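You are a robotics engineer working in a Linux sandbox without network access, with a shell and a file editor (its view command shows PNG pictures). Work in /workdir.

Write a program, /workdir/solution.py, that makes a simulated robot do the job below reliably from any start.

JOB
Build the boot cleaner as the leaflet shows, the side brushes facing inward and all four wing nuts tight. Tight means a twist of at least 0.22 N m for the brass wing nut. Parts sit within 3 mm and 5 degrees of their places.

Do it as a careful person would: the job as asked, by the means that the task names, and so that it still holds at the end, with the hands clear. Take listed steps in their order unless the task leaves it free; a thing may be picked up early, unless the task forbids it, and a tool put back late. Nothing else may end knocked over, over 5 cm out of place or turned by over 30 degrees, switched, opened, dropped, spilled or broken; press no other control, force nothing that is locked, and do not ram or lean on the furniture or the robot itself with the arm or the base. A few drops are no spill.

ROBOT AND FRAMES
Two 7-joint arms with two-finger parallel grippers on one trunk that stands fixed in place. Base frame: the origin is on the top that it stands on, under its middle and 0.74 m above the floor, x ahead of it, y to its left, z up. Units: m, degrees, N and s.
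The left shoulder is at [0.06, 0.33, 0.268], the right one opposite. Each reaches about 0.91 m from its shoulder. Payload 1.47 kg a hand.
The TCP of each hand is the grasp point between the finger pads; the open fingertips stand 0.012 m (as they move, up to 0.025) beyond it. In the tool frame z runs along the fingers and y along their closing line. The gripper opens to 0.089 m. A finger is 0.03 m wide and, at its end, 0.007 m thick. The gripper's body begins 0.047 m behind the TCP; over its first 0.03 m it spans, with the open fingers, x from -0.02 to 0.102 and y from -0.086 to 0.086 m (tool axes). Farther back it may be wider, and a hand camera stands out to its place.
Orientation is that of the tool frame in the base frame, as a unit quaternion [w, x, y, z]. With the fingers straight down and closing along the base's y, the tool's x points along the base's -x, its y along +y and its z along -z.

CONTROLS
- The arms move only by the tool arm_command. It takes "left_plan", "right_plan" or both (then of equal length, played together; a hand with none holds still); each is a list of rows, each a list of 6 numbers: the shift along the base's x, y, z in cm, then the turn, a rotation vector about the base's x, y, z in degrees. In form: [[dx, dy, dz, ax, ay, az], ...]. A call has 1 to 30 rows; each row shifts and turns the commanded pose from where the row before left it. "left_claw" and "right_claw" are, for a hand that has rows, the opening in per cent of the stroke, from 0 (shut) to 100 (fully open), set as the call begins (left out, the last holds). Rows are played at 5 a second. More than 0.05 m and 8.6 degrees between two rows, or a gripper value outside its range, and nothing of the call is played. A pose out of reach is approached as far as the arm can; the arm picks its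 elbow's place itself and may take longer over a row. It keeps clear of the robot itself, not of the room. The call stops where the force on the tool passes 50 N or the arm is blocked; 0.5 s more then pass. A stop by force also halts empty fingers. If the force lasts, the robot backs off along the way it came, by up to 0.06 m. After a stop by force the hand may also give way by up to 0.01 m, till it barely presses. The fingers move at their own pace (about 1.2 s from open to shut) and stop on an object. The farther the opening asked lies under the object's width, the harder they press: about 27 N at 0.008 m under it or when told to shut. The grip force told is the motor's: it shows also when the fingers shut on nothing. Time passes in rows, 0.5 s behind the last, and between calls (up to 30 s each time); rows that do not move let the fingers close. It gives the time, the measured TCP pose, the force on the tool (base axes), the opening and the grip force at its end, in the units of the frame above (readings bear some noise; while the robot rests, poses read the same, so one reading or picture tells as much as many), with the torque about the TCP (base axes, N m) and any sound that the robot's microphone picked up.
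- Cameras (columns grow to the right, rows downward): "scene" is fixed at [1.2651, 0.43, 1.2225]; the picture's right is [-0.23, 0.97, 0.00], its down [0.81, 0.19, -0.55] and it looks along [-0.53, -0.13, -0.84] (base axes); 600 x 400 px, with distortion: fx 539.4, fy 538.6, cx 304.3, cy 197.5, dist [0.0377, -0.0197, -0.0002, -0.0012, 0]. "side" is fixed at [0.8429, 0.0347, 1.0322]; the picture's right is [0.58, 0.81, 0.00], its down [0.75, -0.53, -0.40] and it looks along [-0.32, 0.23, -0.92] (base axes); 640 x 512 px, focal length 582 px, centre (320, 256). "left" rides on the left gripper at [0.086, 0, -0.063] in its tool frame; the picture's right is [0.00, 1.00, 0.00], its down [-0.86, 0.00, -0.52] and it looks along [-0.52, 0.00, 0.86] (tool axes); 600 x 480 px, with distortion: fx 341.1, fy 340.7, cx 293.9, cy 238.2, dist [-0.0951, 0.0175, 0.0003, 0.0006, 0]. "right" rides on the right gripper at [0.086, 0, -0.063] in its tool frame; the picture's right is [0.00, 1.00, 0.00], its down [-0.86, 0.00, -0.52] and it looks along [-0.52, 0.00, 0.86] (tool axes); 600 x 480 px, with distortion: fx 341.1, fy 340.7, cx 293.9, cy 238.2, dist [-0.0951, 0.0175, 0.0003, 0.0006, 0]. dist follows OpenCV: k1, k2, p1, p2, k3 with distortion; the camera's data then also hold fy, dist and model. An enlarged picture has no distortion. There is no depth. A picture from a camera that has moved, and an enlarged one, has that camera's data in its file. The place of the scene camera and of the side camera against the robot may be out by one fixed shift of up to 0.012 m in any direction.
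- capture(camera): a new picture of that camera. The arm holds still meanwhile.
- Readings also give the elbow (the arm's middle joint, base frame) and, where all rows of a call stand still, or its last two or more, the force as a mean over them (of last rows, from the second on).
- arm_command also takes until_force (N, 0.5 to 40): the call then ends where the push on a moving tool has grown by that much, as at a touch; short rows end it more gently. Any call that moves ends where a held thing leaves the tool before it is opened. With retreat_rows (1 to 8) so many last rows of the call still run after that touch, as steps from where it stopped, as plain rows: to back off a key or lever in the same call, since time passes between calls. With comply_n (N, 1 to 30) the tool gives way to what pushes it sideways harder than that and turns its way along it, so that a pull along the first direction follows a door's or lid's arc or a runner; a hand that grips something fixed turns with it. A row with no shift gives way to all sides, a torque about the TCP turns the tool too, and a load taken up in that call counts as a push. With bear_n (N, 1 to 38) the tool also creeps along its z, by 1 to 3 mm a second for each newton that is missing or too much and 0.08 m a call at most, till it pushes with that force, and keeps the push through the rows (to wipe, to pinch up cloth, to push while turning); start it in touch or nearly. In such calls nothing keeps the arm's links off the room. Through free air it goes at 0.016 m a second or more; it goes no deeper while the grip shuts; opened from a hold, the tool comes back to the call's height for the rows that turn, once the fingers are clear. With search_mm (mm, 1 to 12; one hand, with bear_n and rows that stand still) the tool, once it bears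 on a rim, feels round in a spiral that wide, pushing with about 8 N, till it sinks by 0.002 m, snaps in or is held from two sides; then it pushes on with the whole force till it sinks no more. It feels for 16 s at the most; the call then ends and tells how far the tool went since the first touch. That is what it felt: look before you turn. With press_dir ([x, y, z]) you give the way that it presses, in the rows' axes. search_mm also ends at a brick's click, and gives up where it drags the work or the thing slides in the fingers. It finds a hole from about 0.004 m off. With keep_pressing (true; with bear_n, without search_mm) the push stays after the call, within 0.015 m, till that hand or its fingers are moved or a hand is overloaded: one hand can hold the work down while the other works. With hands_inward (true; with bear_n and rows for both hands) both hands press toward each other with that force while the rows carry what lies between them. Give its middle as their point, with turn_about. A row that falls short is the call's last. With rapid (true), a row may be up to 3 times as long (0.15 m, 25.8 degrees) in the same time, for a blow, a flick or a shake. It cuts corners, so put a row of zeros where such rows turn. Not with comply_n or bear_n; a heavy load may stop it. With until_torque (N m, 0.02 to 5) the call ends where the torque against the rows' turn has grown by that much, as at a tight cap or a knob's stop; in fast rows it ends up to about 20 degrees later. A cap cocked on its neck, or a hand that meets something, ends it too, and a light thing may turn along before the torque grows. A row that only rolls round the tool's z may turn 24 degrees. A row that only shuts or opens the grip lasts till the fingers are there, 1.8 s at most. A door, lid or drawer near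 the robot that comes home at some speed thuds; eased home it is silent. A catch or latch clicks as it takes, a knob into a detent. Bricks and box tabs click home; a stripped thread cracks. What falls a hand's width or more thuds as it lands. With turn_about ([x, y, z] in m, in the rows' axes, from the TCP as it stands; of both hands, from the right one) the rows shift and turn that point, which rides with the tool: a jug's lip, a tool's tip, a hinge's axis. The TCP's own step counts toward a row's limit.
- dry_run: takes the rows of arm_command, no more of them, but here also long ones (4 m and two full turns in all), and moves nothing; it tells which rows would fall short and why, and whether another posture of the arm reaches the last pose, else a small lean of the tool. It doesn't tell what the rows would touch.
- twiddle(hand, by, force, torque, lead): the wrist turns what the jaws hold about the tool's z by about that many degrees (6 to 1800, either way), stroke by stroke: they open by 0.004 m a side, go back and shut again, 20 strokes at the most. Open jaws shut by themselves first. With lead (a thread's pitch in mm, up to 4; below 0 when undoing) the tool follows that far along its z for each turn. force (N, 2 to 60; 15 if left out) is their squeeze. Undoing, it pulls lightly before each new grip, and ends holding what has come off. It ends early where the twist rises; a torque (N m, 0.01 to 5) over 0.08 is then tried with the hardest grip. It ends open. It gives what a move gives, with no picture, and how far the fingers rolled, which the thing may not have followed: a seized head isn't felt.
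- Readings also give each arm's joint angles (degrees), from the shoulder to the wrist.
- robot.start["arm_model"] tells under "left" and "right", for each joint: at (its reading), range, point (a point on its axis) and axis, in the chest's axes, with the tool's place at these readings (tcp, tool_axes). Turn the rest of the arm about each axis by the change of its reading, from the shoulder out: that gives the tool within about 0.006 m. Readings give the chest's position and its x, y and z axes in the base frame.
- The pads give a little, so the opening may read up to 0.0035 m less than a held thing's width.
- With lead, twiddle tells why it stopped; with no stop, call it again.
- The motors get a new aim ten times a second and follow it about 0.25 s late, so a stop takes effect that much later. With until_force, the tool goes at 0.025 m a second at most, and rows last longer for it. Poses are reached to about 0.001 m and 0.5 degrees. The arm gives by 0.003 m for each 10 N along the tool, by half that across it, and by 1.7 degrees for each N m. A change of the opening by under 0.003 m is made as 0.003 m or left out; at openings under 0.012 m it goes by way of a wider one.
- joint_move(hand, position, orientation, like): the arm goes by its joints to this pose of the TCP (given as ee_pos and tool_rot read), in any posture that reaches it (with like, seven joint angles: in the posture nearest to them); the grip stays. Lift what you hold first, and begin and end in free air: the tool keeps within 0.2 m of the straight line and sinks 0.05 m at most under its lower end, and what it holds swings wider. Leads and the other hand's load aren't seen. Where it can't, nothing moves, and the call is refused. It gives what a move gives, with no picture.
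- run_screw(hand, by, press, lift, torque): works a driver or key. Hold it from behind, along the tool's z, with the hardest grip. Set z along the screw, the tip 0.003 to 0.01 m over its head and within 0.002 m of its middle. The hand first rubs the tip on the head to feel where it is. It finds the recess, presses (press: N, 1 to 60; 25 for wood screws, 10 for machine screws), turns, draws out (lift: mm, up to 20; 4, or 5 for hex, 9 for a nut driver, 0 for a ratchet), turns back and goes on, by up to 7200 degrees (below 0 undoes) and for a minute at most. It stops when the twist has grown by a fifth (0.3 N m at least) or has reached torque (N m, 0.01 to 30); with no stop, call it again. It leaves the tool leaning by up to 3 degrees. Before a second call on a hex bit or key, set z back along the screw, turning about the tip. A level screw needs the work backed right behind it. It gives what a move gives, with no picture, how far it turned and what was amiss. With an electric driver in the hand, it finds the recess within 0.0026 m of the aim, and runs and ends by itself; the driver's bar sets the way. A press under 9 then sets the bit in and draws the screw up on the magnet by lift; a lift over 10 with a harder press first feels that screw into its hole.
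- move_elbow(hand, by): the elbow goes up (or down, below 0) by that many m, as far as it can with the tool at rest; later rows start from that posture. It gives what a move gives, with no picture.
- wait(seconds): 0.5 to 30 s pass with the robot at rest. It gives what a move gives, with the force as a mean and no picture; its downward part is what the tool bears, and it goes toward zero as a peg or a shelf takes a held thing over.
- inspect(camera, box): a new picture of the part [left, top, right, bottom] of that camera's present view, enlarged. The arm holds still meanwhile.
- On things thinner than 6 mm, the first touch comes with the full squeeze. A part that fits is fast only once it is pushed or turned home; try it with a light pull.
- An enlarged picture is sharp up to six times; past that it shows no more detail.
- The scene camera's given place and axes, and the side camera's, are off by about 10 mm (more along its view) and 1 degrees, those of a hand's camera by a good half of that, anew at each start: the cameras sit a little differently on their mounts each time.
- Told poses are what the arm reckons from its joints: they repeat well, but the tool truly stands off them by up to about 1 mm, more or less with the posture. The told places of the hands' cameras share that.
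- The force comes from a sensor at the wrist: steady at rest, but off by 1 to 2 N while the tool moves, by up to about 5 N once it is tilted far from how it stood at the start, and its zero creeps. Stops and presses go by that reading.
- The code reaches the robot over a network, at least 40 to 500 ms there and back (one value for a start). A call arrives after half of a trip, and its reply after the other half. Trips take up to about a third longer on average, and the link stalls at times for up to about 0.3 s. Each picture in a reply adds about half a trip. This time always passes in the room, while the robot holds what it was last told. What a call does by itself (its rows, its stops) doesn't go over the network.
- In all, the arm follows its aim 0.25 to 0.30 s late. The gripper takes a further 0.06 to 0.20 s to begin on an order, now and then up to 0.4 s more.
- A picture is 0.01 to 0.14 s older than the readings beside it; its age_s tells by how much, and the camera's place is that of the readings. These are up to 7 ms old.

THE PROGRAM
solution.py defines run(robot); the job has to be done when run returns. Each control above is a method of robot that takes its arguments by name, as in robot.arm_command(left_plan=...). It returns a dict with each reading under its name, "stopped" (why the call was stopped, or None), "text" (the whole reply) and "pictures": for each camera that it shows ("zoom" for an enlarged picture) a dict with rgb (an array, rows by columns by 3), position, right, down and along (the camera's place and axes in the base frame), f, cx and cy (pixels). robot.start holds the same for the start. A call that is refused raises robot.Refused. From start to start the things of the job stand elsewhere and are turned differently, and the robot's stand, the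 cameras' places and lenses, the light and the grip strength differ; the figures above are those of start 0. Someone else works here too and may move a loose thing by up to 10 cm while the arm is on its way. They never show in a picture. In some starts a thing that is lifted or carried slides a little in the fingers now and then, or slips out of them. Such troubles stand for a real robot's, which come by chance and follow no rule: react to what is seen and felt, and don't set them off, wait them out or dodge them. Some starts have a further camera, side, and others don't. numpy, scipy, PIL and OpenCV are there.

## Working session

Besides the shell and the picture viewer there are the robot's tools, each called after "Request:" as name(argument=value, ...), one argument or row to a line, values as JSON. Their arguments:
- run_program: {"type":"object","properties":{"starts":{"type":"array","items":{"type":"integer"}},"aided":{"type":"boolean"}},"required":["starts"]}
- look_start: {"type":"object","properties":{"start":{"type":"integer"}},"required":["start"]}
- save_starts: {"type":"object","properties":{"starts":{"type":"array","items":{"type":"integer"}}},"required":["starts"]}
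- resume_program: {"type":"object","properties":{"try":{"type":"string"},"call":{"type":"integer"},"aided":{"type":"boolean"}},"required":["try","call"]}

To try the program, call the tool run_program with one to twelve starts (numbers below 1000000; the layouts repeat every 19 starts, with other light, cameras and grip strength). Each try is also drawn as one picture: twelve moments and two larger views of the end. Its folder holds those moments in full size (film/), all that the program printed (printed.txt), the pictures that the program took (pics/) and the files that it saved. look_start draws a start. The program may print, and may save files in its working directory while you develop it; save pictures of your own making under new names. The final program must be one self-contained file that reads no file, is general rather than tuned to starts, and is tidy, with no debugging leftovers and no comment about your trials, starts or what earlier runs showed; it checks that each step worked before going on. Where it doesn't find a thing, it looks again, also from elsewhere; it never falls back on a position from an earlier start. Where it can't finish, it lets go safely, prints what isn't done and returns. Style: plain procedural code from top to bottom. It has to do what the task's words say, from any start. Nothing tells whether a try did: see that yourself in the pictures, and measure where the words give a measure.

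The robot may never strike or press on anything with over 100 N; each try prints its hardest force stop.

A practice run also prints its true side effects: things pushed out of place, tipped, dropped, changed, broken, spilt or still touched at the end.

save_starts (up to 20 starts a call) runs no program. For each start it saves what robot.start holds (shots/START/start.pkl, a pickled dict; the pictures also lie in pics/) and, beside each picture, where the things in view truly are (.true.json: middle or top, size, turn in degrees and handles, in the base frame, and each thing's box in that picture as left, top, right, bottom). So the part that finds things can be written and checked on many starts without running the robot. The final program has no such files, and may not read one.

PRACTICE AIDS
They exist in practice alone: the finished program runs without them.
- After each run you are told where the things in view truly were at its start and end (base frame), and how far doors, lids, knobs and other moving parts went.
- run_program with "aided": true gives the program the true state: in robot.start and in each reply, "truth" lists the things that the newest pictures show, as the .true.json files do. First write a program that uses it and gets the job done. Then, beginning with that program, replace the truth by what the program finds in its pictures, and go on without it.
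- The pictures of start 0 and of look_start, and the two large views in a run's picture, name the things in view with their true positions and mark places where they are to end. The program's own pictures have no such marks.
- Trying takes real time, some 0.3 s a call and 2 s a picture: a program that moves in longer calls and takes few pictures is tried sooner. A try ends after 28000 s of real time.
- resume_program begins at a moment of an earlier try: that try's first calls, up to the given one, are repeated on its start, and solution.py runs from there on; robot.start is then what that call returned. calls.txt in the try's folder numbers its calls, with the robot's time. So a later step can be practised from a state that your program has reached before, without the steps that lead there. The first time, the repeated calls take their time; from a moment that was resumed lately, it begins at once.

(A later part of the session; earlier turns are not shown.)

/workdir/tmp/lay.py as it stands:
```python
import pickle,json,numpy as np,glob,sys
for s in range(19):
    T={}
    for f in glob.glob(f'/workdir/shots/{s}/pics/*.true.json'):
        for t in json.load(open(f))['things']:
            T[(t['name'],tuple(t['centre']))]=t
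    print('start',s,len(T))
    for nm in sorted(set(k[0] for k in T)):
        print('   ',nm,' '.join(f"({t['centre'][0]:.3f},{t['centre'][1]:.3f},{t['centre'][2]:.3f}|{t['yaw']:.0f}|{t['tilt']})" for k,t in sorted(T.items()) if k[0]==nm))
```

```bash
cd /workdir && cat src/f_find.py
```

```text
# ---------------------------------------------------------------- judging poses by colours and lines

WEIGHTS = np.float32([0.6, 1, 1, 1, 1, 1])  # how much each of the COLOURS counts
LINE_WIDTH = 0.004  # a matching line counts like a matching strip of colour this wide


def above(values, level, softness):
    return np.clip((values - level) / (2 * softness) + 0.5, 0, 1)


def blurred(image, width):
    return cv2.GaussianBlur(image, (0, 0), width)


def morphed(image, how, size):
    return cv2.morphologyEx(image, how, np.ones((int(size) | 1,) * 2))


def fill(image, pixels, value):
    cv2.fillConvexPoly(image, cv2.convexHull((pixels * 16).astype(np.int32)), value, shift=4)


def paint(picture, image, corners, value):
    """Paints the pixels that a convex piece covers."""
    if apply(inverse(picture["pose"]), corners)[:, 2].max() > 0.01:
        fill(image, project(picture, corners), value)


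def wood_tone(picture):
    """The tone of the board beside the plate: all colours are judged against it."""
    spots = [[u, v, -0.008] for u in np.arange(-0.3, 0.3, 0.005) for v in np.arange(-0.19, -0.09, 0.005)]
    tones = sample(picture["tones"], project(picture, apply(S["plate"], spots)))
    usual = np.median(tones, 0)
    tones = tones[np.abs(tones - usual).max(1) < 0.35]
    unclipped = tones[tones[:, 0] <= max(np.log(263), np.percentile(tones[:, 0], 3))]
    return usual[1] + np.median(unclipped - unclipped[:, 1:2], 0)


def colour_evidence(tones, mm):
    """For each pixel and colour, from 1 (surely that) to -1 (surely not); glare leaves it open."""
    light, blue = tones[..., 1], tones[..., 2]
    red, yellow = blurred(tones[..., 0] - light, 0.8), blurred(light - blue, 0.8)
    gold, glint = yellow - 1.2 * red, morphed(blue, cv2.MORPH_TOPHAT, 30 * mm)
    rough = blurred(morphed(light, cv2.MORPH_CLOSE, 11) - morphed(light, cv2.MORPH_OPEN, 11), 2)
    bristly = above(rough, 0.12, 0.05) * above(-morphed(blurred(light, 1), cv2.MORPH_OPEN, 5), 0.7, 0.15)
    brown = bristly * (1 + above(red, 0.05, 0.03)) / 2
    black = bristly * (1 + above(-red, -0.05, 0.03) * above(-yellow, 0.03, 0.04)) / 2
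    brass = above(gold, 0.16, 0.06) * above(red, -0.15, 0.05) * above(yellow, 0.12, 0.05)
    shine = above(morphed(light, cv2.MORPH_TOPHAT, 9 * mm), 0.25, 0.1) * morphed(brass, cv2.MORPH_CLOSE, 8 * mm)
    glare = above(blue, 0.15, 0.08) * above(morphed(light, cv2.MORPH_TOPHAT, 18 * mm), 0.25, 0.08)
    glare *= morphed(morphed(brass, cv2.MORPH_OPEN, 2 * mm), cv2.MORPH_DILATE, 26 * mm)
    brass = np.max([brass, shine, 0.9 * glare], 0)
    steel = above(-yellow, 0.08, 0.04) * above(light, -0.5, 0.15) * above(glint, 0.2, 0.1)
    steel *= np.maximum(above(-gold, -0.02, 0.03), above(light, 0.05, 0.1))
    pale = above(blue, -0.05, 0.1) * above(-yellow, 0.05, 0.05)
    wood = above(yellow, -0.12, 0.06) * above(red, -0.12, 0.05) * (1 - bristly) * (1 - brass)
    wood = np.maximum(wood * (0.75 + 0.25 * above(yellow, 0.06, 0.07)), 0.6 * pale * above(light, 0.1, 0.1))
    green = np.maximum(above(yellow - red, 0.22, 0.07) * above(-red, 0.17, 0.05), 0.4 * pale)
    return 2 * np.dstack([wood, brown, black, green, brass, steel]) - 1


def line_evidence(tones):
    """For each pixel, how clearly a line passes and which way, as a vector at twice its angle."""
    dx, dy = (cv2.Sobel(tones, -1, *order, scale=1 / 8) for order in ((1, 0), (0, 1)))
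    power = blurred((dx * dx + dy * dy).sum(2), 3) + 0.018 ** 2
    lines = blurred(np.dstack([(dy * dy - dx * dx).sum(2), -2 * (dx * dy).sum(2)]), 0.8) / power[..., None]
    lines /= np.maximum(np.linalg.norm(lines, axis=2, keepdims=True), 1.5)
    return 0.6 * lines + 0.8 * blurred(lines, 4)


def add_evidence(picture, distance=None):
    """Adds the evidence for colours and lines, for things at about that distance."""
    mm = picture["lens"][0, 0] / (distance or max(picture["pose"][2, 3] - 0.04, 0.1)) / 1000
    clear = np.pad(np.ones(np.array(picture["warmth"].shape) - 4, np.float32), 2)
    for box in hand_boxes(picture["opening"])[:8]:
        paint(picture, clear, apply(picture["tool"], box[:3] + box[3:] * CUBE), 0)
    picture["clear"] = morphed(clear, cv2.MORPH_ERODE, 3)
    picture["colours"] = colour_evidence(picture["tones"] - S["wood"], mm) * picture["clear"][..., None]
    picture["lines"] = line_evidence(picture["tones"]) * picture["clear"][..., None]
    pixels = np.indices(clear.shape)[::-1].transpose(1, 2, 0)
    picture["board"] = ground_at(on_plane(picture, pixels, BOARD_Z)) == BOARD_Z
    return picture


def without(picture, things):
    """A copy of the picture in which what the board and these things explain is no evidence for anything else."""
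    pieces = [(pose, piece) for kind, pose in things for piece in KINDS[kind]["solids"][kind == "plate":]]
    pieces = [(apply(pose, piece["corners"]), COLOURS.index(piece["colour"]))
              for pose, piece in pieces + [(S["plate"], LABEL)]]
    expected = np.where(picture["board"], 8, 9).astype(np.uint8)
    covered = np.zeros((len(COLOURS), *expected.shape), np.uint8)
    for corners, number in sorted(pieces, key=lambda piece: piece[0][:, 2].max()):
        paint(picture, expected, corners, number)
        paint(picture, covered[number], corners, 1)
    explained = (expected == 8) * np.clip(picture["colours"][..., 0], 0, 0.5)
    for number, own in enumerate(covered):
        explained = np.maximum(explained, morphed(own, cv2.MORPH_DILATE, 5) * picture["colours"][..., number])
    seams = blurred(np.float32(morphed(expected, cv2.MORPH_GRADIENT, 5) > 0), 1)
    return dict(picture, colours=np.maximum(picture["colours"] - explained[..., None], -1),
                lines=picture["lines"] * (1 - 0.8 * seams[..., None]))


@functools.lru_cache(None)
def aspects(kind):
    """A part's thinned edges and, for each direction in SPHERE, how much of each skin point and edge point shows."""
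    model, blockers, shown, drawn = KINDS[kind], blockers_of([(kind, np.eye(4))]), [], []
    skin, edges = model["skin"], model["edges"][::1 + (len(model["edges"]) > 300)]
    lengths = np.where(edges[:, 12] > 0, 0.0022, 0.003) * len(model["edges"]) / len(edges)
    for direction in SPHERE:
        eye = model["middle"] + 0.2 * direction
        shown.append(model["area"] * np.maximum(skin[:, 3:6] @ direction, 0) * unhidden(skin[:, :3], eye, blockers))
        drawn.append(LINE_WIDTH * lengths * np.linalg.norm(np.cross(edges[:, 3:6], direction), axis=1)
                     * outlining(edges, eye) * unhidden(edges[:, :3], eye, blockers))
    return edges, np.float32(shown), np.float32(drawn)


def evidence_for(picture, kind, poses):
    """For each pose, in pixels: the evidence for its colours and for its lines, and how much of each is in view."""
    model, (edges, shown, drawn) = KINDS[kind], aspects(kind)
    skin, local = model["skin"], inverse(picture["pose"]) @ poses
    sight = -np.einsum("nji,nj->ni", local[:, :3, :3], local[:, :3, 3]) - model["middle"]
    aspect = (sight @ SPHERE.T).argmax(1)
    scale = (picture["lens"][0, 0] / np.maximum(local[:, 2, :3] @ model["middle"] + local[:, 2, 3], 0.04)) ** 2
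    points = np.insert(np.vstack([skin[:, :3], edges[:, :3], edges[:, :3] + 0.001 * edges[:, 3:6]]), 3, 1, axis=1)
    rays = np.float32(picture["lens"] @ local[:, :3]) @ np.float32(points.T)
    pixels = (rays[:, :2] / np.maximum(rays[:, 2:], 0.005)).transpose(0, 2, 1)
    spots, starts, ends = np.split(pixels, [len(skin), len(skin) + len(edges)], axis=1)
    areas = shown[aspect] * WEIGHTS[skin[:, 6].astype(int)]
    if kind == "sleeve":
        areas *= above(poses[:, 2, :3] @ skin[:, 3:6].T, 0.6, 0.2)
    colours = 0
    for number in np.unique(skin[:, 6]).astype(int):
        own = skin[:, 6] == number
        colours += (sample(picture["colours"][..., number], spots[:, own]) * areas[:, own]).sum(1)
    dx, dy = (ends - starts).transpose(2, 0, 1)
    found = sample(picture["lines"], starts)
    found = (found[..., 0] * (dx * dx - dy * dy) + 2 * found[..., 1] * dx * dy) / (dx * dx + dy * dy + 1e-9)
    return scale * np.array([colours, (found * drawn[aspect]).sum(1), (sample(picture["clear"], spots) * areas).sum(1),
                             (sample(picture["clear"], starts) * drawn[aspect]).sum(1)])


def merit(pictures, kind, poses, place):
    """How much of the pictures each pose explains, in square millimetres at the distance of a place."""
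    return sum(np.array([1, 2, 0, -0.5]) @ evidence_for(picture, kind, poses) / len(pictures)
               * (1000 * apply(inverse(picture["pose"]), place)[2] / picture["lens"][0, 0]) ** 2
               for picture in pictures)


def clarities(picture, kind, poses):
    """For each pose, from -1 to 1: how surely the picture shows the part's colours, and how surely its lines."""
    sums = np.hstack([evidence_for(picture, kind, poses[n:n + 3000]) for n in range(0, len(poses), 3000)])
    return sums[:2] / (sums[2:] + 30)


def clarity(picture, kind, pose):
    return clarities(picture, kind, pose[None])[:, 0]


def middle_of(kind, pose):
    return apply(pose, KINDS[kind]["middle"])


def climb(pictures, kind, pose, spread, axes=np.eye(4), rounds=10, crowd=120):
    """Searches round a pose, by about spread (mm, degrees) along the given axes, for the one of most merit."""
    pivot, free = frame(middle_of(kind, pose), axes[:3, :3]), np.flatnonzero(spread)
    chance, mean, scatter = np.random.default_rng(0), np.zeros(len(free)), np.eye(len(free))
    floor = ground_at(apply(pose, KINDS[kind]["corners"])).min() - 0.002
    for _ in range(rounds):
        tries = np.vstack([mean, chance.multivariate_normal(mean, scatter, crowd)])
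        changes, moves = np.zeros((len(tries), 6)), np.tile(np.eye(4), (len(tries), 1, 1))
        changes[:, free] = tries * np.array(spread)[free]
        moves[:, :3, :3] = Rotation.from_rotvec(changes[:, 3:], degrees=True).as_matrix()
        moves[:, :3, 3] = changes[:, :3] / 1000
        poses = pivot @ moves @ inverse(pivot) @ pose
        sunk = floor - (poses[:, 2, :3] @ KINDS[kind]["corners"].T).min(1) - poses[:, 2, 3]
        merits = merit(pictures, kind, poses, pivot[:3, 3]) - 1e5 * np.maximum(sunk, 0)
        elite = tries[np.argsort(-merits)[:crowd // 8]]
        scatter = 0.25 * scatter + 0.75 * (elite - mean).T @ (elite - mean) / len(elite)
        mean = elite.mean(0)
    return poses[merits.argmax()]


# ---------------------------------------------------------------- finding the parts

def ground_at(points):
    """Height of the bench, the board or the plate under points."""
    u, v, _ = np.moveaxis(apply(inverse(S["plate"]), points), -1, 0)
    board = BOARD_Z * ((BOARD[0] < u) & (u < BOARD[1]) & (BOARD[2] < v) & (v < BOARD[3]))
    return np.where((np.abs(u) < PLATE_HALF[0]) & (np.abs(v) < PLATE_HALF[1]), PLATE_Z, board)


def on_bench(points):
    u, v, _ = apply(inverse(S["plate"]), points).T
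    return (np.abs(u) < 0.55) & (-0.245 < v) & (v < np.where(np.abs(u) < 0.27, 0.14, 0.25))


def laid(kind, turn, place, ground):
    """The pose of a part so turned, with its middle over a place and its lowest point on the ground."""
    pose = frame((0, 0, 0), turn)
    return frame([*(place - middle_of(kind, pose))[:2], ground - apply(pose, KINDS[kind]["corners"])[:, 2].min()], turn)


def known(but=None):
    """Kind and pose of everything whose place is known."""
    parts = [(part["kind"], part["pose"]) for part in S["fitted"] + S["loose"] if part is not but]
    return [("plate", S["plate"])] + parts


def resting_poses(picture, kind, rests, pixels):
    """For each way of resting, poses at all yaws that put the part at these pixels."""
    groups = []
    for rest in rests:
        standing = kind == "sleeve" and not any(rest)
        shapes = np.array([laid(kind, spin(UP * yaw) @ spin(rest), np.zeros(3), 0)
                           for yaw in range(0, 1 if standing else 360, 12)])
        height = middle_of(kind, shapes[0])[2] * (2 if standing else 1)
        ground = ground_at(on_plane(picture, pixels, height + BOARD_Z))[:, None]
        poses = np.repeat(shapes[None], len(pixels), 0)
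        poses[..., :3, 3] += (on_plane(picture, pixels, height + ground) - UP * height)[:, None]
        groups.append(poses.reshape(-1, 4, 4))
    return groups


def propped(picture, kind, pose):
    """The pose moved along the line of sight till the part rests on what is known to lie under it."""
    sight = picture["pose"][:3, 3] - middle_of(kind, pose)
    return frame(sight / sight[2] * -clearance(apply(pose, KINDS[kind]["skin"][:, :3]), S["props"])) @ pose


def score(pictures, kind, poses):
    return sum(np.array([1, 2]) @ clarities(picture, kind, np.array(poses)) for picture in pictures) / len(pictures)


def best_resting(pictures, kind, poses):
    """Some resting poses fitted to the pictures, the best first; upright ones have the benefit of the doubt."""
    size, place = 40 * np.ptp(KINDS[kind]["corners"], axis=0).max(), middle_of(kind, poses[0])
    poses = [climb(pictures, kind, pose, [size, size, 0, 0, 0, 6], rounds=7, crowd=64) for pose in poses]
    others = [propped(pictures[0], kind, pose) for pose in poses]
    poses += [climb(pictures, kind, other, [2, 2, 0, 0, 0, 2], rounds=4, crowd=64)
              for pose, other in zip(poses, others) if 0.003 < abs(other - pose)[2, 3] < 0.06]
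    favour = [1 + (0.1 if size > 5 else 0.02) * (lean_of(pose) < 45) for pose in poses]
    return [poses[number] for number in np.argsort(-merit(pictures, kind, np.array(poses), place) * favour)]


def best_tipped(pictures, kind, poses):
    """The best fit near any of these poses, at any height and lean."""
    poses = [climb(pictures, kind, raised(pose, 0.003), [3, 3, 6, 10, 10, 5], rounds=14) for pose in poses]
    return poses[merit(pictures, kind, np.array(poses), middle_of(kind, poses[0])).argmax()]


def convincing(kind, colours, lines):
    return colours > (0.3 if kind == "wing nut" else 0.15) and lines > (0.12 if kind == "wing nut" else 0.31)


def count_near(places, place):
    return sum(np.linalg.norm(other - place) < 0.02 for other in places)


def promise(picture, kind, poses):
    """The score of rough poses, in which lines count only where the colours speak for the part, too."""
    colours, lines = clarities(picture, kind, poses)
    return colours + 2 * lines * (colours > 0.03)


def parts_in(picture, kind, everywhere):
    """Poses of the parts of a kind in the picture that aren't known yet: where their colour shows, or everywhere."""
    picture, found = without(picture, known()), []
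    mm = picture["lens"][0, 0] / picture["pose"][2, 3] / 1000
    step = round(mm * (3 if kind in SMALL else 6))
    marks = morphed(picture["colours"][..., COLOURS.index(KINDS[kind]["mark"])], cv2.MORPH_CLOSE, 16 * mm)
    marks = blurred(marks, step / 2)[::step, ::step]
    pixels = np.argwhere(marks > (0.1 if not everywhere else -0.5 if kind in SMALL else -2))[:, ::-1] * step
    pixels = pixels[on_bench(on_plane(picture, pixels, 0.02))]
    pixels = pixels[::len(pixels) // (2000 if everywhere else 400) + 1]
    if not len(pixels):
        return []
    rests = KINDS[kind]["rests"][:1 if kind == "sleeve" and not everywhere else None]
    groups = resting_poses(picture, kind, rests, pixels)
    hopes = [promise(picture, kind, poses) for poses in groups]
    spots = [project(picture, poses[:, :3, :3] @ KINDS[kind]["middle"] + poses[:, :3, 3]) for poses in groups]
    for _ in range(8):
        first = np.argmax([hope.max() for hope in hopes])
        if hopes[first].max() < 0.3:
            break
        near = [np.linalg.norm(others - spots[first][hopes[first].argmax()], axis=1) < 20 * mm for others in spots]
        fits = best_resting([picture], kind, [poses[close][hope[close].argmax()]
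                                              for poses, hope, close in zip(groups, hopes, near) if close.any()])
        if everywhere:
            fits.insert(1, best_tipped([picture], kind, fits[:2]))
        pose = fits[int(everywhere and np.diff(score([picture], kind, fits[:2]))[0] > 0.2)]
        skin = project(picture, apply(pose, KINDS[kind]["skin"][:, :3]))
        whole = in_view(picture, skin).mean() > 0.85 and sample(picture["clear"], skin).mean() > 0.6
        colours, lines = clarity(picture, kind, pose)
        if convincing(kind, colours, lines):
            others = [middle_of(kind, part["pose"])
                      for part in S["fitted"] + S["loose"] + found if part["kind"] == kind]
            if whole and on_bench(pose[:3, 3]) and count_near(S["doubts"] + 2 * others, middle_of(kind, pose)) < 2:
                found.append({"kind": kind, "pose": pose, "clarity": colours + lines})
            picture = without(picture, [(kind, pose)])
        for poses, hope, close in zip(groups, hopes, near):
            hope[close] = -1
            again = np.argsort(-hope)[:min(1500, (hope > 0).sum())]
            hope[:] = -1
            if len(again):
                hope[again] = promise(picture, kind, poses[again])
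    return found


def in_sight(picture, part):
    """Whether nothing keeps the picture from showing a part where it is thought to be."""
    points = apply(part["pose"], KINDS[part["kind"]]["edges"][::4, :3])
    blockers = blockers_of(known(part)) + fingers_in(picture)
    return (in_view(picture, project(picture, points), 8).all()
            and unhidden(points + UP * 0.002, picture["pose"][:3, 3], blockers).mean() > 0.7)


def loose(kind):
    return [part for part in S["loose"] if part["kind"] == kind]


def missing(kind):
    return len(loose(kind)) < len(open_seats(kind))


def forget(part):
    S["loose"] = [other for other in S["loose"] if other is not part]
    map_heights()


def vacate(part):
    S["fitted"] = [other for other in S["fitted"] if other is not part]


def doubt(part):
    """Forgets a part that turned out not to be where it seemed; a place doubted twice is passed over."""
    S["doubts"].append(middle_of(part["kind"], part["pose"]))
    forget(part)


def take_stock(picture, wanted=None):
    """Brings the lists of parts up to date: what lies under the camera is found afresh, a wanted kind in any pose."""
    S["loose"] = [part for part in S["loose"] if not in_sight(picture, part) or (
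        np.linalg.norm((part["pose"] - picture["pose"])[:2, 3]) > 0.1
        and clarity(picture, part["kind"], part["pose"]).min() > 0.1)]
    if wanted and missing(wanted):
        for seat in open_seats(wanted):
            check_seat(picture, wanted, seat)
    for kind in ("side brush", "sole brush", "top rail", "wing nut", "sleeve"):
        map_heights()
        S["loose"] += parts_in(picture, kind, False) if open_seats(kind) else []
    map_heights()
    if wanted and missing(wanted):
        S["loose"] += sorted(parts_in(picture, wanted, True), key=lambda part: part["clarity"])[-1:]
        map_heights()


def located(pictures, part):
    """A part's exact pose from several close views, or None if they don't all show it."""
    kind, middle = part["kind"], middle_of(part["kind"], part["pose"])
    map_heights(part)
    pictures, seeds = [without(picture, known(part)) for picture in pictures], []
    grounds = {float(ground_at(middle)), round(apply(part["pose"], KINDS[kind]["corners"])[:, 2].min(), 3)}
    for rest, ground in itertools.product(KINDS[kind]["rests"], grounds):
        poses = np.array([laid(kind, spin(UP * yaw) @ spin(rest), middle, ground) for yaw in range(0, 360, 6)])
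        seeds.append(poses[merit(pictures, kind, poses, middle).argmax()])
    fits = best_resting(pictures, kind, seeds)
    fits = [fits[0], best_tipped(pictures, kind, fits[:2] + [part["pose"]])]
    if kind != "wing nut":
        fits = [fit_edges(pictures, kind, pose, np.eye(4), give, [2.5, 1.5, 1, 0.7], known(part))[0]
                for pose, give in zip(fits, ([3, 3, 0.5, 0, 0, 3], [3, 3, 3, 4, 4, 3]))]
    pose = fits[int(np.diff(score(pictures, kind, fits))[0] > 0.15)]
    S["dbg"] = (fits, score(pictures, kind, fits), [clarity(picture, kind, pose) for picture in pictures])
    map_heights()
    shown = [clarity(picture, kind, pose) + 0.08 for picture in pictures]
    plain = 0.35 if kind == "wing nut" else 0.55  # lines this clear make up for colours lost in glare
    seen = all(convincing(kind, colours + 2 * max(lines - plain, 0), lines) for colours, lines in shown)
    return pose if seen else None


def in_hand(picture, held):
    """The pose of a held part in the tool's frame: as it was, unless the picture shows it slid down or tipped."""
    kind, hand = held["kind"], picture["tool"]
    pictures, pose = [without(picture, [])], hand @ held["pose"]
    pads = hand @ frame(UP * (tip_length(held["width"]) - 0.008))
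    tipped = [nudged(pads, [0, 0, 0, 0, pitch, 0]) @ inverse(pads) @ pose for pitch in range(-40, 41, 2)]
    slides = np.array([raised(other, -drop) for other in tipped for drop in np.arange(0, 0.036, 0.001)])
    unlikely = np.add.outer(np.abs(np.arange(-40, 41, 2)) / 100, np.arange(36) / 200).ravel()
    slid = slides[(score(pictures, kind, slides) - unlikely).argmax()]
    fits = [climb(pictures, kind, start, [0.4, 0.4, 0.4, 0, 0.4, 0], hand, rounds=4) for start in (pose, slid)]
    S["dbg"] = (fits[1], score(pictures, kind, fits))
    if np.diff(score(pictures, kind, fits))[0] < 0.25:
        return held["pose"]
    slid = inverse(hand) @ fits[1]
    return frame(Y * (held["pose"] - slid)[1, 3]) @ slid


def check_seat(picture, kind, seat, felt=False):
    """Counts a seat as filled if the picture shows a part all the way down in it, or doesn't belie what was felt."""
    pictures, nut = [without(picture, known())], kind == "wing nut"
    poses = np.array([seat_pose(seat) @ flat((0, 0, 0), yaw) for yaw in range(0, 180 if nut else 1, 10)])
    pose = poses[score(pictures, kind, poses).argmax()]
    seen = climb(pictures, kind, pose, [0.3, 0.3, 0.3, 0, 0, 3 * nut], rounds=4)
    stuck = [nudged(pose, [0, 0, lift, 0, tip * min(lift, 8), 0])
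             for lift in np.arange(6, 1000 * HANDLING[kind]["lead"] + 1, 1.5) for tip in (0, -0.8, 0.8)]
    scores = score(pictures, kind, [seen, *stuck])
    (colours, lines), ahead = clarity(pictures[0], kind, seen), scores[0] - scores[1:].max()
    S["dbg2"] = (np.array([colours, lines]), ahead)
    if colours > -0.3 and ahead > -0.3 if felt else colours > 0.12 and lines > 0.3 and ahead > 0:
        pose = flat(pose[:3, 3], heading(seen[:3, 0])) if nut else pose
        S["fitted"].append({"kind": kind, "seat": seat, "pose": pose})
        map_heights()
```

```bash
cd /workdir && cat src/a_geom.py src/c_cam.py src/d_move.py src/e_see.py
```

```text
"""Builds the boot cleaner with the left arm, guided by its hand camera."""
import functools
import itertools

import cv2
import numpy as np
from scipy.spatial import ConvexHull
from scipy.spatial.transform import Rotation

X, Y, UP = np.eye(3)
S = {}  # what the program knows: the robot, its last readings, the plate, the parts


# ---------------------------------------------------------------- poses (4 x 4 matrices)

def spin(vector):
    """Rotation matrix of a rotation vector in degrees."""
    return cv2.Rodrigues(np.radians(np.array(vector, float)))[0]


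def spin_of(matrix):
    return np.degrees(Rotation.from_matrix(matrix[:3, :3]).as_rotvec())


def frame(place=(0, 0, 0), turn=np.eye(3)):
    pose = np.eye(4)
    pose[:3, :3], pose[:3, 3] = turn, place
    return pose


def flat(place, yaw=0.0):
    return frame(place, spin(UP * yaw))


def inverse(pose):
    return frame(-pose[:3, 3] @ pose[:3, :3], pose[:3, :3].T)


def apply(pose, points):
    return np.asarray(points) @ pose[:3, :3].T + pose[:3, 3]


def raised(pose, height):
    return frame(UP * height) @ pose


def at_height(pose, z):
    return raised(pose, z - pose[2, 3])


def nudged(pose, change):
    """The pose shifted (mm) and turned (degrees) along its own axes."""
    return pose @ frame(np.array(change[:3]) / 1000, spin(change[3:]))


def wrap(angle):
    return (angle + 180) % 360 - 180


def heading(vector):
    return np.degrees(np.arctan2(vector[1], vector[0]))


def toward(yaw):
    return spin(UP * yaw)[:, 0]


def lean_of(pose):
    return np.degrees(np.arccos(np.clip(pose[2, 2], -1, 1)))


def fingers_down(yaw, tilt=0.0):
    """Tool orientation with the camera's side toward yaw; tilt lifts that side."""
    return spin(UP * yaw) @ np.diag([1.0, -1.0, -1.0]) @ spin(Y * tilt)


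def swing_and_yaw(pose):
    axis = np.cross(-UP, pose[:3, 2])
    size = np.linalg.norm(axis)
    swing = axis / max(size, 1e-9) * np.degrees(np.arctan2(size, -pose[2, 2]))
    return swing, heading(spin(-swing) @ pose[:3, 0])


# ---------------------------------------------------------------- cameras

def prepared(picture):
    """A picture without distortion, with the camera's pose and smoothed logarithmic tones."""
    lens = np.array([[picture["f"], 0, picture["cx"]], [0, picture.get("fy", picture["f"]), picture["cy"]], [0, 0, 1]])
    grid = cv2.initUndistortRectifyMap(lens, np.array(picture.get("dist", np.zeros(5)), float), None, lens,
                                       picture["rgb"].shape[1::-1], cv2.CV_32FC2)[0]
    rgb = sample(picture["rgb"].astype(np.float32), grid)
    tones = np.log(cv2.GaussianBlur(rgb, (0, 0), 0.7) + 15)
    left, _, right = np.linalg.svd(np.column_stack([picture[k] for k in ("right", "down", "along")]))
    told = frame(picture["position"], left @ right)
    return {"lens": lens, "told": told, "pose": nudged(told, S["mount"]), "tool": tool(), "opening": opening(),
            "tones": tones, "warmth": tones @ np.float32([2, 1, -2])}


def project(picture, points, camera=None):
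    local = apply(inverse(picture["pose"] if camera is None else camera), points)
    flattened = np.clip(local[..., :2] / np.maximum(local[..., 2:], 0.005), -20, 20)
    return flattened @ picture["lens"][:2, :2] + picture["lens"][:2, 2]


def on_plane(picture, pixels, z):
    """Where the rays through pixels meet a level plane."""
    to_ray = picture["pose"][:3, :3] @ np.linalg.inv(picture["lens"])
    rays = np.insert(np.array(pixels, float), 2, 1, axis=-1) @ to_ray.T
    eye = picture["pose"][:3, 3]
    return eye + rays * ((z - eye[2]) / np.minimum(rays[..., 2:], -0.05))


def in_view(picture, pixels, margin=4):
    return np.all((pixels > margin) & (pixels < np.array(picture["warmth"].shape[::-1]) - margin), axis=-1)


def sample(image, pixels):
    pixels = np.asarray(pixels, np.float32)
    grid = pixels.reshape(1, -1, 2) if pixels.ndim == 2 else pixels
    values = cv2.remap(image, grid, None, cv2.INTER_LINEAR, borderMode=cv2.BORDER_REPLICATE)
    return values[0] if pixels.ndim == 2 else values


def spot_plate(picture):
    """Rough pose of the base plate: a dark, bluish rectangle of the right size on bright wood."""
    warmth = picture["warmth"]
    best, found = 0.3, None
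    for level in np.arange(warmth.min(), warmth.max(), 0.06):
        mask = cv2.morphologyEx((warmth < level).astype(np.uint8), cv2.MORPH_OPEN, np.ones((5, 5)))
        for contour in cv2.findContours(mask, cv2.RETR_LIST, cv2.CHAIN_APPROX_SIMPLE)[0]:
            if cv2.contourArea(contour) < 1200:
                continue
            rim = on_plane(picture, contour[:, 0], PLATE_Z)[:, :2].astype(np.float32)
            middle, size, yaw = cv2.minAreaRect(rim)
            misfit = np.abs(np.sort(size)[::-1] / (2 * PLATE_HALF[:2]) - 1).sum()
            misfit += 1 - cv2.contourArea(rim) / max(size[0] * size[1], 1e-6)
            pose = flat([*middle, PLATE_Z], yaw + 90 * (size[1] > size[0]))
            around = apply(pose, [[u, v, 0] for u in (-0.06, 0, 0.06) for v in (-0.1, 0.1)])
            if misfit < best and np.median(sample(warmth, project(picture, around))) > level + 0.2:
                best, found = misfit, pose if pose[0, 0] > 0 else pose @ flat((0, 0, 0), 180)
    return found


# ---------------------------------------------------------------- moving the arm

def call(control, **arguments):
    try:
        reply = getattr(S["robot"], control)(**arguments)
    except S["robot"].Refused:
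        return {"stopped": "refused"}
    if "left_ee_pos" in reply:
        S["reply"] = reply
    return reply


def tool(hand="left"):
    w, x, y, z = S["reply"][hand + "_tool_rot"]
    return frame(S["reply"][hand + "_ee_pos"], Rotation.from_quat([x, y, z, w]).as_matrix())


def opening():
    return S["reply"]["left_opening"]


def claw(width):
    return float(np.clip(100 * width / STROKE, 0, 100))


def azimuth(pose):
    return heading(pose[:3, 3] - S["shoulder"])


def between(start, goal, fractions, wrist=0.0):
    """Poses on the way; the yaw goes the way round that the last joint allows."""
    swing0, yaw0 = swing_and_yaw(start)
    swing1, yaw1 = swing_and_yaw(goal)
    yaw0 = azimuth(start) + wrist + wrap(yaw0 - azimuth(start) - wrist)
    yaw1 = yaw0 + wrap(yaw1 - yaw0)
    if abs(yaw1 - yaw0) > 15:
        yaw1 = azimuth(goal) + wrap(yaw1 - azimuth(goal))
    return [frame(start[:3, 3] + t * (goal[:3, 3] - start[:3, 3]),
                  spin(swing0 + t * (swing1 - swing0)) @ fingers_down(yaw0 + t * (yaw1 - yaw0)))
            for t in fractions]


def rows_through(poses):
    return [np.r_[100 * (b[:3, 3] - a[:3, 3]), spin_of(b @ inverse(a))].tolist()
            for a, b in zip(poses, poses[1:])]


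def glide(goal, width=None, gently=False, **options):
    """Moves the tool straight to a pose, a long turn in legs; tells whether it got there."""
    start, wrist = tool(), S["reply"]["left_joint angles"][6]
    probe = np.array(rows_through(between(start, goal, np.linspace(0, 1, 13), wrist)))
    way, turn = 12 * np.linalg.norm(probe.reshape(-1, 2, 3), axis=2).max(0)
    steps = np.ones(int(max(way / 4.5, turn / 8.2)) + 1)
    if gently:
        steps = np.r_[0.15, 0.3, 0.5, 0.75, steps, 0.5]
    rows = rows_through(between(start, goal, np.r_[0, np.cumsum(steps)] / steps.sum(), wrist))
    if width is not None:
        options["left_claw"] = claw(width)
    for number, leg in enumerate(np.array_split(rows, int(max(len(rows) / 30, turn / 75)) + 1)):
        if number:
            raise_elbow()
        if call("arm_command", left_plan=leg.tolist(), **options)["stopped"]:
            return False
    return np.linalg.norm((tool() - goal)[:3, 3]) < 0.02


def grip(width):
    call("arm_command", left_plan=[[0.0] * 6], left_claw=claw(width))


def come_to_rest():
    call("arm_command", left_plan=[[0.0] * 6])


def raise_elbow():
    """Lifts the elbow if it has sunk sideways, as it does while the hand turns."""
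    if abs(S["reply"]["left_joint angles"][2]) > 15:
        call("move_elbow", hand="left", by=0.2)


def mend_posture():
    """Keeps the elbow up, and bends it again if the arm has stretched out straight."""
    if S["reply"]["left_joint angles"][3] < 20:
        yaw = azimuth(tool())
        x, y, z, w = Rotation.from_matrix(fingers_down(yaw)).as_quat().tolist()
        call("joint_move", hand="left", position=[*(S["shoulder"] + 0.5 * toward(yaw))[:2].tolist(), 0.32],
             orientation=[w, x, y, z], like=[float(-yaw), 0, 0, 100, 0, 80, 0])
    raise_elbow()


def park_right_arm():
    shift = (np.array([0.35, -0.28, 0.36]) - tool("right")[:3, 3]) * 100
    count = int(np.linalg.norm(shift) / 4.5) + 1
    call("arm_command", right_plan=[[*(shift / count).tolist(), 0.0, 0.0, 0.0]] * count)


# ---------------------------------------------------------------- fitting shapes to edges in pictures

def unhidden(points, eye, blockers):
    """Which points the eye sees past convex blockers, each given as (pose, planes)."""
    seen = np.ones(len(points), bool)
    for pose, planes in blockers:
        back = inverse(pose)
        at_eye = planes[:, :3] @ apply(back, eye) + planes[:, 3] + 0.0003
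        at_point = apply(back, points) @ planes[:, :3].T + planes[:, 3] + 0.0003
        crossing = at_eye / np.where(at_eye == at_point, 1e-12, at_eye - at_point)
        enters = np.where(at_point < at_eye, crossing, 0).max(1)
        leaves = np.where(at_point >= at_eye, crossing, 1).min(1)
        seen &= np.maximum(enters, 0) >= np.minimum(leaves, 1)
    return seen


def box_planes(box):
    return np.c_[np.vstack([np.eye(3), -np.eye(3)]), np.r_[-box[:3] - box[3:], box[:3] - box[3:]]]


def blockers_of(things):
    return [(pose, piece["planes"]) for kind, pose in things for piece in KINDS[kind]["solids"]]


def fingers_in(picture):
    return [(picture["tool"], box_planes(box)) for box in hand_boxes(picture["opening"])[:8]]


def outlining(edges, eye):
    """Which edge points lie on a crease that faces the eye, or on the outline."""
    sight = eye - edges[:, :3]
    one, other = (sight * edges[:, 6:9]).sum(1) > 0, (sight * edges[:, 9:12]).sum(1) > 0
    return np.where(edges[:, 12] > 0, one | other, one ^ other)


def visible_edges(picture, kind, pose, others=()):
    """The hard edges of a part that the picture shows, in the part's frame."""
    edges, eye = KINDS[kind]["edges"], picture["pose"][:3, 3]
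    edges = edges[outlining(edges, apply(inverse(pose), eye))]
    edges = edges[in_view(picture, project(picture, apply(pose, edges[:, :3])))]
    return edges[unhidden(apply(pose, edges[:, :3]), eye, blockers_of([(kind, pose), *others]) + fingers_in(picture))]


def edge_pixels(picture, edges, pose):
    """Pixels of edge points, their normals in the picture, and the pixels per mm there."""
    points = apply(pose, edges[:, :3])
    pixels = project(picture, points)
    along = project(picture, apply(pose, edges[:, :3] + 1e-4 * edges[:, 3:6])) - pixels
    normals = along[:, ::-1] * [1, -1] / (np.linalg.norm(along, axis=1)[:, None] + 1e-9)
    return pixels, normals, picture["lens"][0, 0] / 1000 / np.linalg.norm(points - picture["pose"][:3, 3], axis=1)


def strongest_steps(image, pixels, normals, reach, rising=False):
    """Along each normal, the offset of the strongest step in the image, and its strength."""
    offsets = np.arange(-reach - 1.5, reach + 1.6, 0.5)
    line = pixels[:, None] + normals[:, None] * offsets[:, None]
    across = (normals[:, ::-1] * [1, -1])[:, None]
    profile = sum(sample(image, line + k * across) for k in (-1.5, 0, 1.5)) / 3
    steps = profile[:, 4:] - profile[:, :-4]
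    steps = steps if rising else np.linalg.norm(steps, axis=2)
    offsets = offsets[2:-2]
    peak = (steps * np.exp(-0.5 * (offsets / reach) ** 2))[:, 1:-1].argmax(1) + 1
    before, top, after = (steps[np.arange(len(pixels)), peak + k] for k in (-1, 0, 1))
    shift = 0.25 * (before - after) / np.minimum(before - 2 * top + after, -1e-6)
    return offsets[peak] + np.clip(shift, -0.5, 0.5), top * (top >= np.maximum(before, after))


def fit_edges(pictures, kind, pose, axes, give, reaches, others=(), mount_give=np.zeros(6)):
    """Moves a part till its edges lie on those in the pictures.

    give tells how freely it may shift (mm) and turn (degrees) along the given axes, mount_give how
    freely the camera's mount may. Returns the pose and the share of its edges that were found.
    """
    pivot = frame(apply(pose, KINDS[kind]["solids"][0]["box"][:3]), axes[:3, :3])
    give, first_mount = np.r_[give, mount_give], S["mount"]
    free, change, share = np.flatnonzero(give), np.zeros(12), 0.0

    def placed(values):
        return nudged(pivot, values[:6]) @ inverse(pivot) @ pose

    def misfit(values):
        return np.concatenate([
            ((project(p, apply(placed(values), points), nudged(p["told"], first_mount + values[6:])) - found)
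             * normals).sum(1) / scale for p, points, found, normals, scale, _ in matches])

    for reach in reaches:
        matches, now = [], placed(change)
        for picture in pictures:
            picture["pose"] = nudged(picture["told"], first_mount + change[6:])
            edges = visible_edges(picture, kind, now, others)
            outline = kind == "plate" and reach > 3
            if outline:
                edges = edges[edges[:, 2] < 0.001]
            if len(edges) < 8:
                continue
            pixels, normals, scale = edge_pixels(picture, edges, now)
            normals *= np.sign(((pixels - project(picture, now[:3, 3])) * normals).sum(1) + 1e-9)[:, None]
            offsets, strength = strongest_steps(picture["warmth" if outline else "tones"], pixels, normals,
                                                max(1.5, reach * np.median(scale)), outline)
            matches.append((picture, edges[:, :3], pixels + normals * offsets[:, None], normals, scale, strength))
        if not matches:
            return pose, 0.0
        clear = np.clip(np.concatenate([match[5] for match in matches]) / 0.08 - 0.3, 0, 1)
        for _ in range(3):
            errors = misfit(change)
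            slopes = np.column_stack([(misfit(change + 0.02 * np.eye(12)[k]) - errors) / 0.02 for k in free])
            weights = clear / (1 + (errors / max(0.2, reach / 3)) ** 2) * 150 * len(matches) / len(errors)
            change[free] -= np.linalg.solve(slopes.T * weights @ slopes + np.diag(give[free] ** -2.0),
                                            slopes.T * weights @ errors + change[free] / give[free] ** 2)
        tolerance = np.maximum(0.5, 0.7 / np.concatenate([match[4] for match in matches]))
        share = np.mean(clear * (np.abs(misfit(change)) < tolerance))
    S["mount"] = first_mount + change[6:]
    for picture in pictures:
        picture["pose"] = nudged(picture["told"], S["mount"])
    return placed(change), share
```

```bash
cd /workdir && cat dev/data.py dev/rl.py dev/lay.py 2>/dev/null | head -120; ls runs/051_start198/pics | sort -n | head -20; cat runs/051_start198/pics/$(ls runs/051_start198/pics | sort -n | grep left.json | sed -n 3p); sed -n 1,3p runs/051_start198/calls.txt; sed -n 1476,1512p runs/051_start198/calls.txt
```

```text
import pickle,glob,cv2,numpy as np
def logs(pat='01[45]_start*'):
    for f in sorted(glob.glob(f'/workdir/runs/{pat}/log.pkl')):
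        L=pickle.load(open(f,'rb'))
        for e in L:
            if 'png' in e: e['pic']['rgb']=cv2.imdecode(np.frombuffer(e.pop('png'),np.uint8),1)[:,:,::-1].copy()
        yield f.split('/')[-2],L
def montage(ims,n,out,size=(600,480)):
    ims=[cv2.resize(i,size,interpolation=cv2.INTER_AREA) for i in ims]
    while len(ims)%n: ims.append(0*ims[0])
    cv2.imwrite(out,np.vstack([np.hstack(ims[i:i+n]) for i in range(0,len(ims),n)])[:,:,::-1])
def source(parts='abcdef'):
    import glob
    return ''.join(open(f).read() for f in sorted(glob.glob('/workdir/src/*.py')) if f.split('/')[-1][0] in parts)
def mkpic(g,e):
    R=g['Rotation'].from_matrix(e['tool'][:3,:3]).as_quat()
    g['S']['reply']={'left_ee_pos':e['tool'][:3,3],'left_tool_rot':[R[3],*R[:3]],'left_opening':e['opening']}
    p=g['prepared'](e['pic']); p['rgb']=np.clip(np.exp(p['tones'])-15,0,255).astype(np.uint8); p['tag']=e['tag']; p['truth']=e.get('truth'); return p
def overlay(g,p,items,im=None,col=(255,0,0),others=()):
    im=p['rgb'].copy() if im is None else im
    for kind,pose in items:
        E=g['visible_edges'](p,kind,pose,others)
        for q in g['project'](p,g['apply'](pose,E[:,:3])): cv2.circle(im,(int(q[0]*16),int(q[1]*16)),8,col,-1,cv2.LINE_AA,4)
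    return im
def truth_pose(g,t):
    flat,frame,spin=g['flat'],g['frame'],g['spin']; n=t['name']; c=np.array(t['centre']); y=t['yaw']
    if n=='sole brush': return n,flat(c,y-90)@frame((0,0,-0.021))
    if n=='side brush': return n,flat(c,y-90)@frame((0,-0.014,-0.02))
    if n=='top rail': return n,flat(c,y-90)@frame((0,0,-0.0045))
    if n=='spacer sleeve': return 'sleeve',flat(c,0)@frame((0,0,0),spin([0,t['tilt'],0]))@frame((0,0,-0.025))
    if t['tilt']<45: return 'wing nut',flat(c,y-90)@frame((0,0,-0.0106))
    return 'wing nut',flat(c,y-90)@frame((0,0,0),spin([0,90,0]))@frame((0,0,-0.0106))
def evim(p):
    e=p['colours']; im=np.zeros(e.shape[:2]+(3,))
    for c,col in enumerate([(120,90,40),(200,80,0),(60,60,255),(0,255,0),(255,255,0),(255,255,255)]):
        im+=np.clip(e[...,c:c+1],0,1)*col
    im[p['clear']==0]=(70,0,70); return np.clip(im,0,255).astype(np.uint8)
"""loader for hook logs"""
import pickle,glob,json,cv2,numpy as np,sys,time
from data import source,montage,overlay,evim
exec(source('abcdefghi')); g=globals(); np.set_printoptions(precision=1,suppress=True,linewidth=200)
_st=pickle.load(open('/workdir/shots/0/start.pkl','rb'))
S.update(doubts=[],misses=[],searches=-1,arm={k:np.array(v,float) for k,v in _st['arm_model']['left'].items()},chest=frame(_st['chest position'],np.array(_st['chest axes']).T),shoulder=np.array([.06,.33,.268]))
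def entries(pat):
    for f in sorted(glob.glob(f'/workdir/runs/{pat}/log.pkl')):
        L=pickle.load(open(f,'rb')); d=f[:-8]; names=sorted((x[:-4] for x in glob.glob(d+'/pics/*.png') if not x.split('/')[-1].startswith('000')),key=lambda x:int(x.split('/')[-1].split('_')[0]))
        for i,e in enumerate(L): e['dir']=d; e['file']=names[i]; e['run']=d.split('/')[-1]; e['prev']=L[i-1]; e['last']=L[-1]; e['all']=L; yield e
def load(e,ev=True):
    b=e['file']; p=json.load(open(b+'.json')); p['rgb']=cv2.imread(b+'.png')[:,:,::-1].copy()
    S.update({k:v for k,v in e['S'].items()})
    if S.get('wood') is None: S.update({k:e['last']['S'][k] for k in('mount','wood','plate')})
    R=Rotation.from_matrix(e['tool'][:3,:3]).as_quat()
    S['reply']={'left_ee_pos':e['tool'][:3,3],'left_tool_rot':[R[3],*R[:3]],'left_opening':e['opening'],'left_gripper_force':25,'left_joint angles':e['q']}
    q=prepared(p); q['rgb']=np.clip(np.exp(q['tones'])-15,0,255).astype(np.uint8); q['e']=e
    return add_evidence(q) if ev else q
def get(run,n): return [e for e in entries(run) if e['n']==n][0]
def label(im,t): im=np.ascontiguousarray(im); cv2.putText(im,t,(4,16),0,.55,(255,0,0),2); return im
def truths(e,kind): return [t for t in e['truth'] if {'spacer sleeve':'sleeve','brass wing nut':'wing nut'}.get(t['name'],t['name'])==kind]
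def uv(p): return apply(inverse(S['plate']),p)*1e3
import json,glob,numpy as np
def layout(s):
    T={}
    for f in glob.glob(f'/workdir/shots/{s}/pics/*.true.json'):
        for t in json.load(open(f))['things']: T[(t['name'],tuple(t['centre']))]=t
    T=list(T.values()); r=[t for t in T if t['name']=='top rail']
    d=np.array(r[0]['centre'][:2])-r[1]['centre'][:2]; d*=np.sign(d[0]); a=np.arctan2(d[1],d[0])
    u=np.array([np.cos(a),np.sin(a)]); v=np.array([-u[1],u[0]])
    c=np.mean([t['centre'][:2] for t in r],0)-0.0145*v
    return T,c,np.degrees(a),u,v
if __name__=='__main__':
  for s in range(19):
    T,c,a,u,v=layout(s); o=f'{s} c({c[0]:.3f},{c[1]:.3f}) a{a:.0f}'
    for nm,k in(('brass wing nut','N'),('spacer sleeve','S'),('sole brush','B'),('side brush','D'),('top rail','R')):
        o+=' '+k
        for t in sorted([t for t in T if t['name']==nm],key=lambda t:t['centre'][0]+t['centre'][1]):
            p=np.array(t['centre'][:2])-c; U,V=p@u*1e3,p@v*1e3; r=np.hypot(t['centre'][0]-.06,t['centre'][1]-.33); y=(t['yaw']-a+180)%360-180
            if k=='N': o+=f"({U:.0f},{V:.0f},z{t['centre'][2]*1e3:.0f},y{y:.0f},t{t['tilt']},r{r*100:.0f})"
            elif k=='S': o+=f"({U:.0f},{V:.0f})"+(f"t{t['tilt']}" if t['tilt'] else '')
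            elif abs(V-14)>4 or abs((y+90)%180-90)>2 or t['tilt']: o+=f"({U:.0f},{V:.0f},y{y:.0f})"+(f"t{t['tilt']}" if t['tilt'] else '')
            elif k=='D': o+=f"[{U:.0f},y{y:.0f}]"
    print(o)
000_left.json
000_left.png
000_right.json
000_right.png
000_scene.json
000_scene.png
000_side.json
000_side.png
003_scene.json
003_scene.png
006_left.json
006_left.png
010_left.json
010_left.png
016_left.json
016_left.png
022_left.json
022_left.png
025_left.json
025_left.png
{"position": [0.4747, 0.4103, 0.264], "right": [0.7058, 0.7084, 0.0031], "down": [0.6058, -0.6059, 0.5156], "along": [0.3672, -0.362, -0.8568], "f": 341.1, "cx": 293.9, "cy": 238.2, "fy": 340.7, "dist": [-0.0951, 0.0175, 0.0003, 0.0006, 0], "model": "radial", "age_s": 0.066}1 2.9 s arm_command
2 4.2 s arm_command
3 4.3 s capture
1476 2313.2 s arm_command
1477 2314.4 s move_elbow
1478 2315.2 s arm_command
1479 2316.1 s arm_command
1480 2316.2 s capture
1481 2320.9 s arm_command
1482 2321.9 s move_elbow
1483 2322.8 s arm_command
1484 2323.7 s arm_command
1485 2323.8 s capture
1486 2327.2 s arm_command
1487 2328.1 s arm_command
1488 2329.0 s arm_command
1489 2331.6 s arm_command
1490 2333.7 s arm_command
1491 2336.5 s arm_command
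1492 2338.4 s arm_command
1493 2341.1 s arm_command
1494 2342.1 s move_elbow
1495 2342.9 s arm_command
1496 2343.8 s arm_command
1497 2344.7 s arm_command
1498 2347.9 s arm_command
1499 2348.8 s arm_command
1500 2350.1 s arm_command
1501 2352.1 s arm_command
1502 2354.0 s arm_command
1503 2355.3 s move_elbow
1504 2356.2 s arm_command
1505 2357.0 s arm_command
1506 2357.2 s capture
1507 2362.0 s arm_command
1508 2363.0 s move_elbow
1509 2363.9 s arm_command
1510 2364.8 s arm_command
1511 2364.8 s capture
1512 2368.5 s arm_command
```

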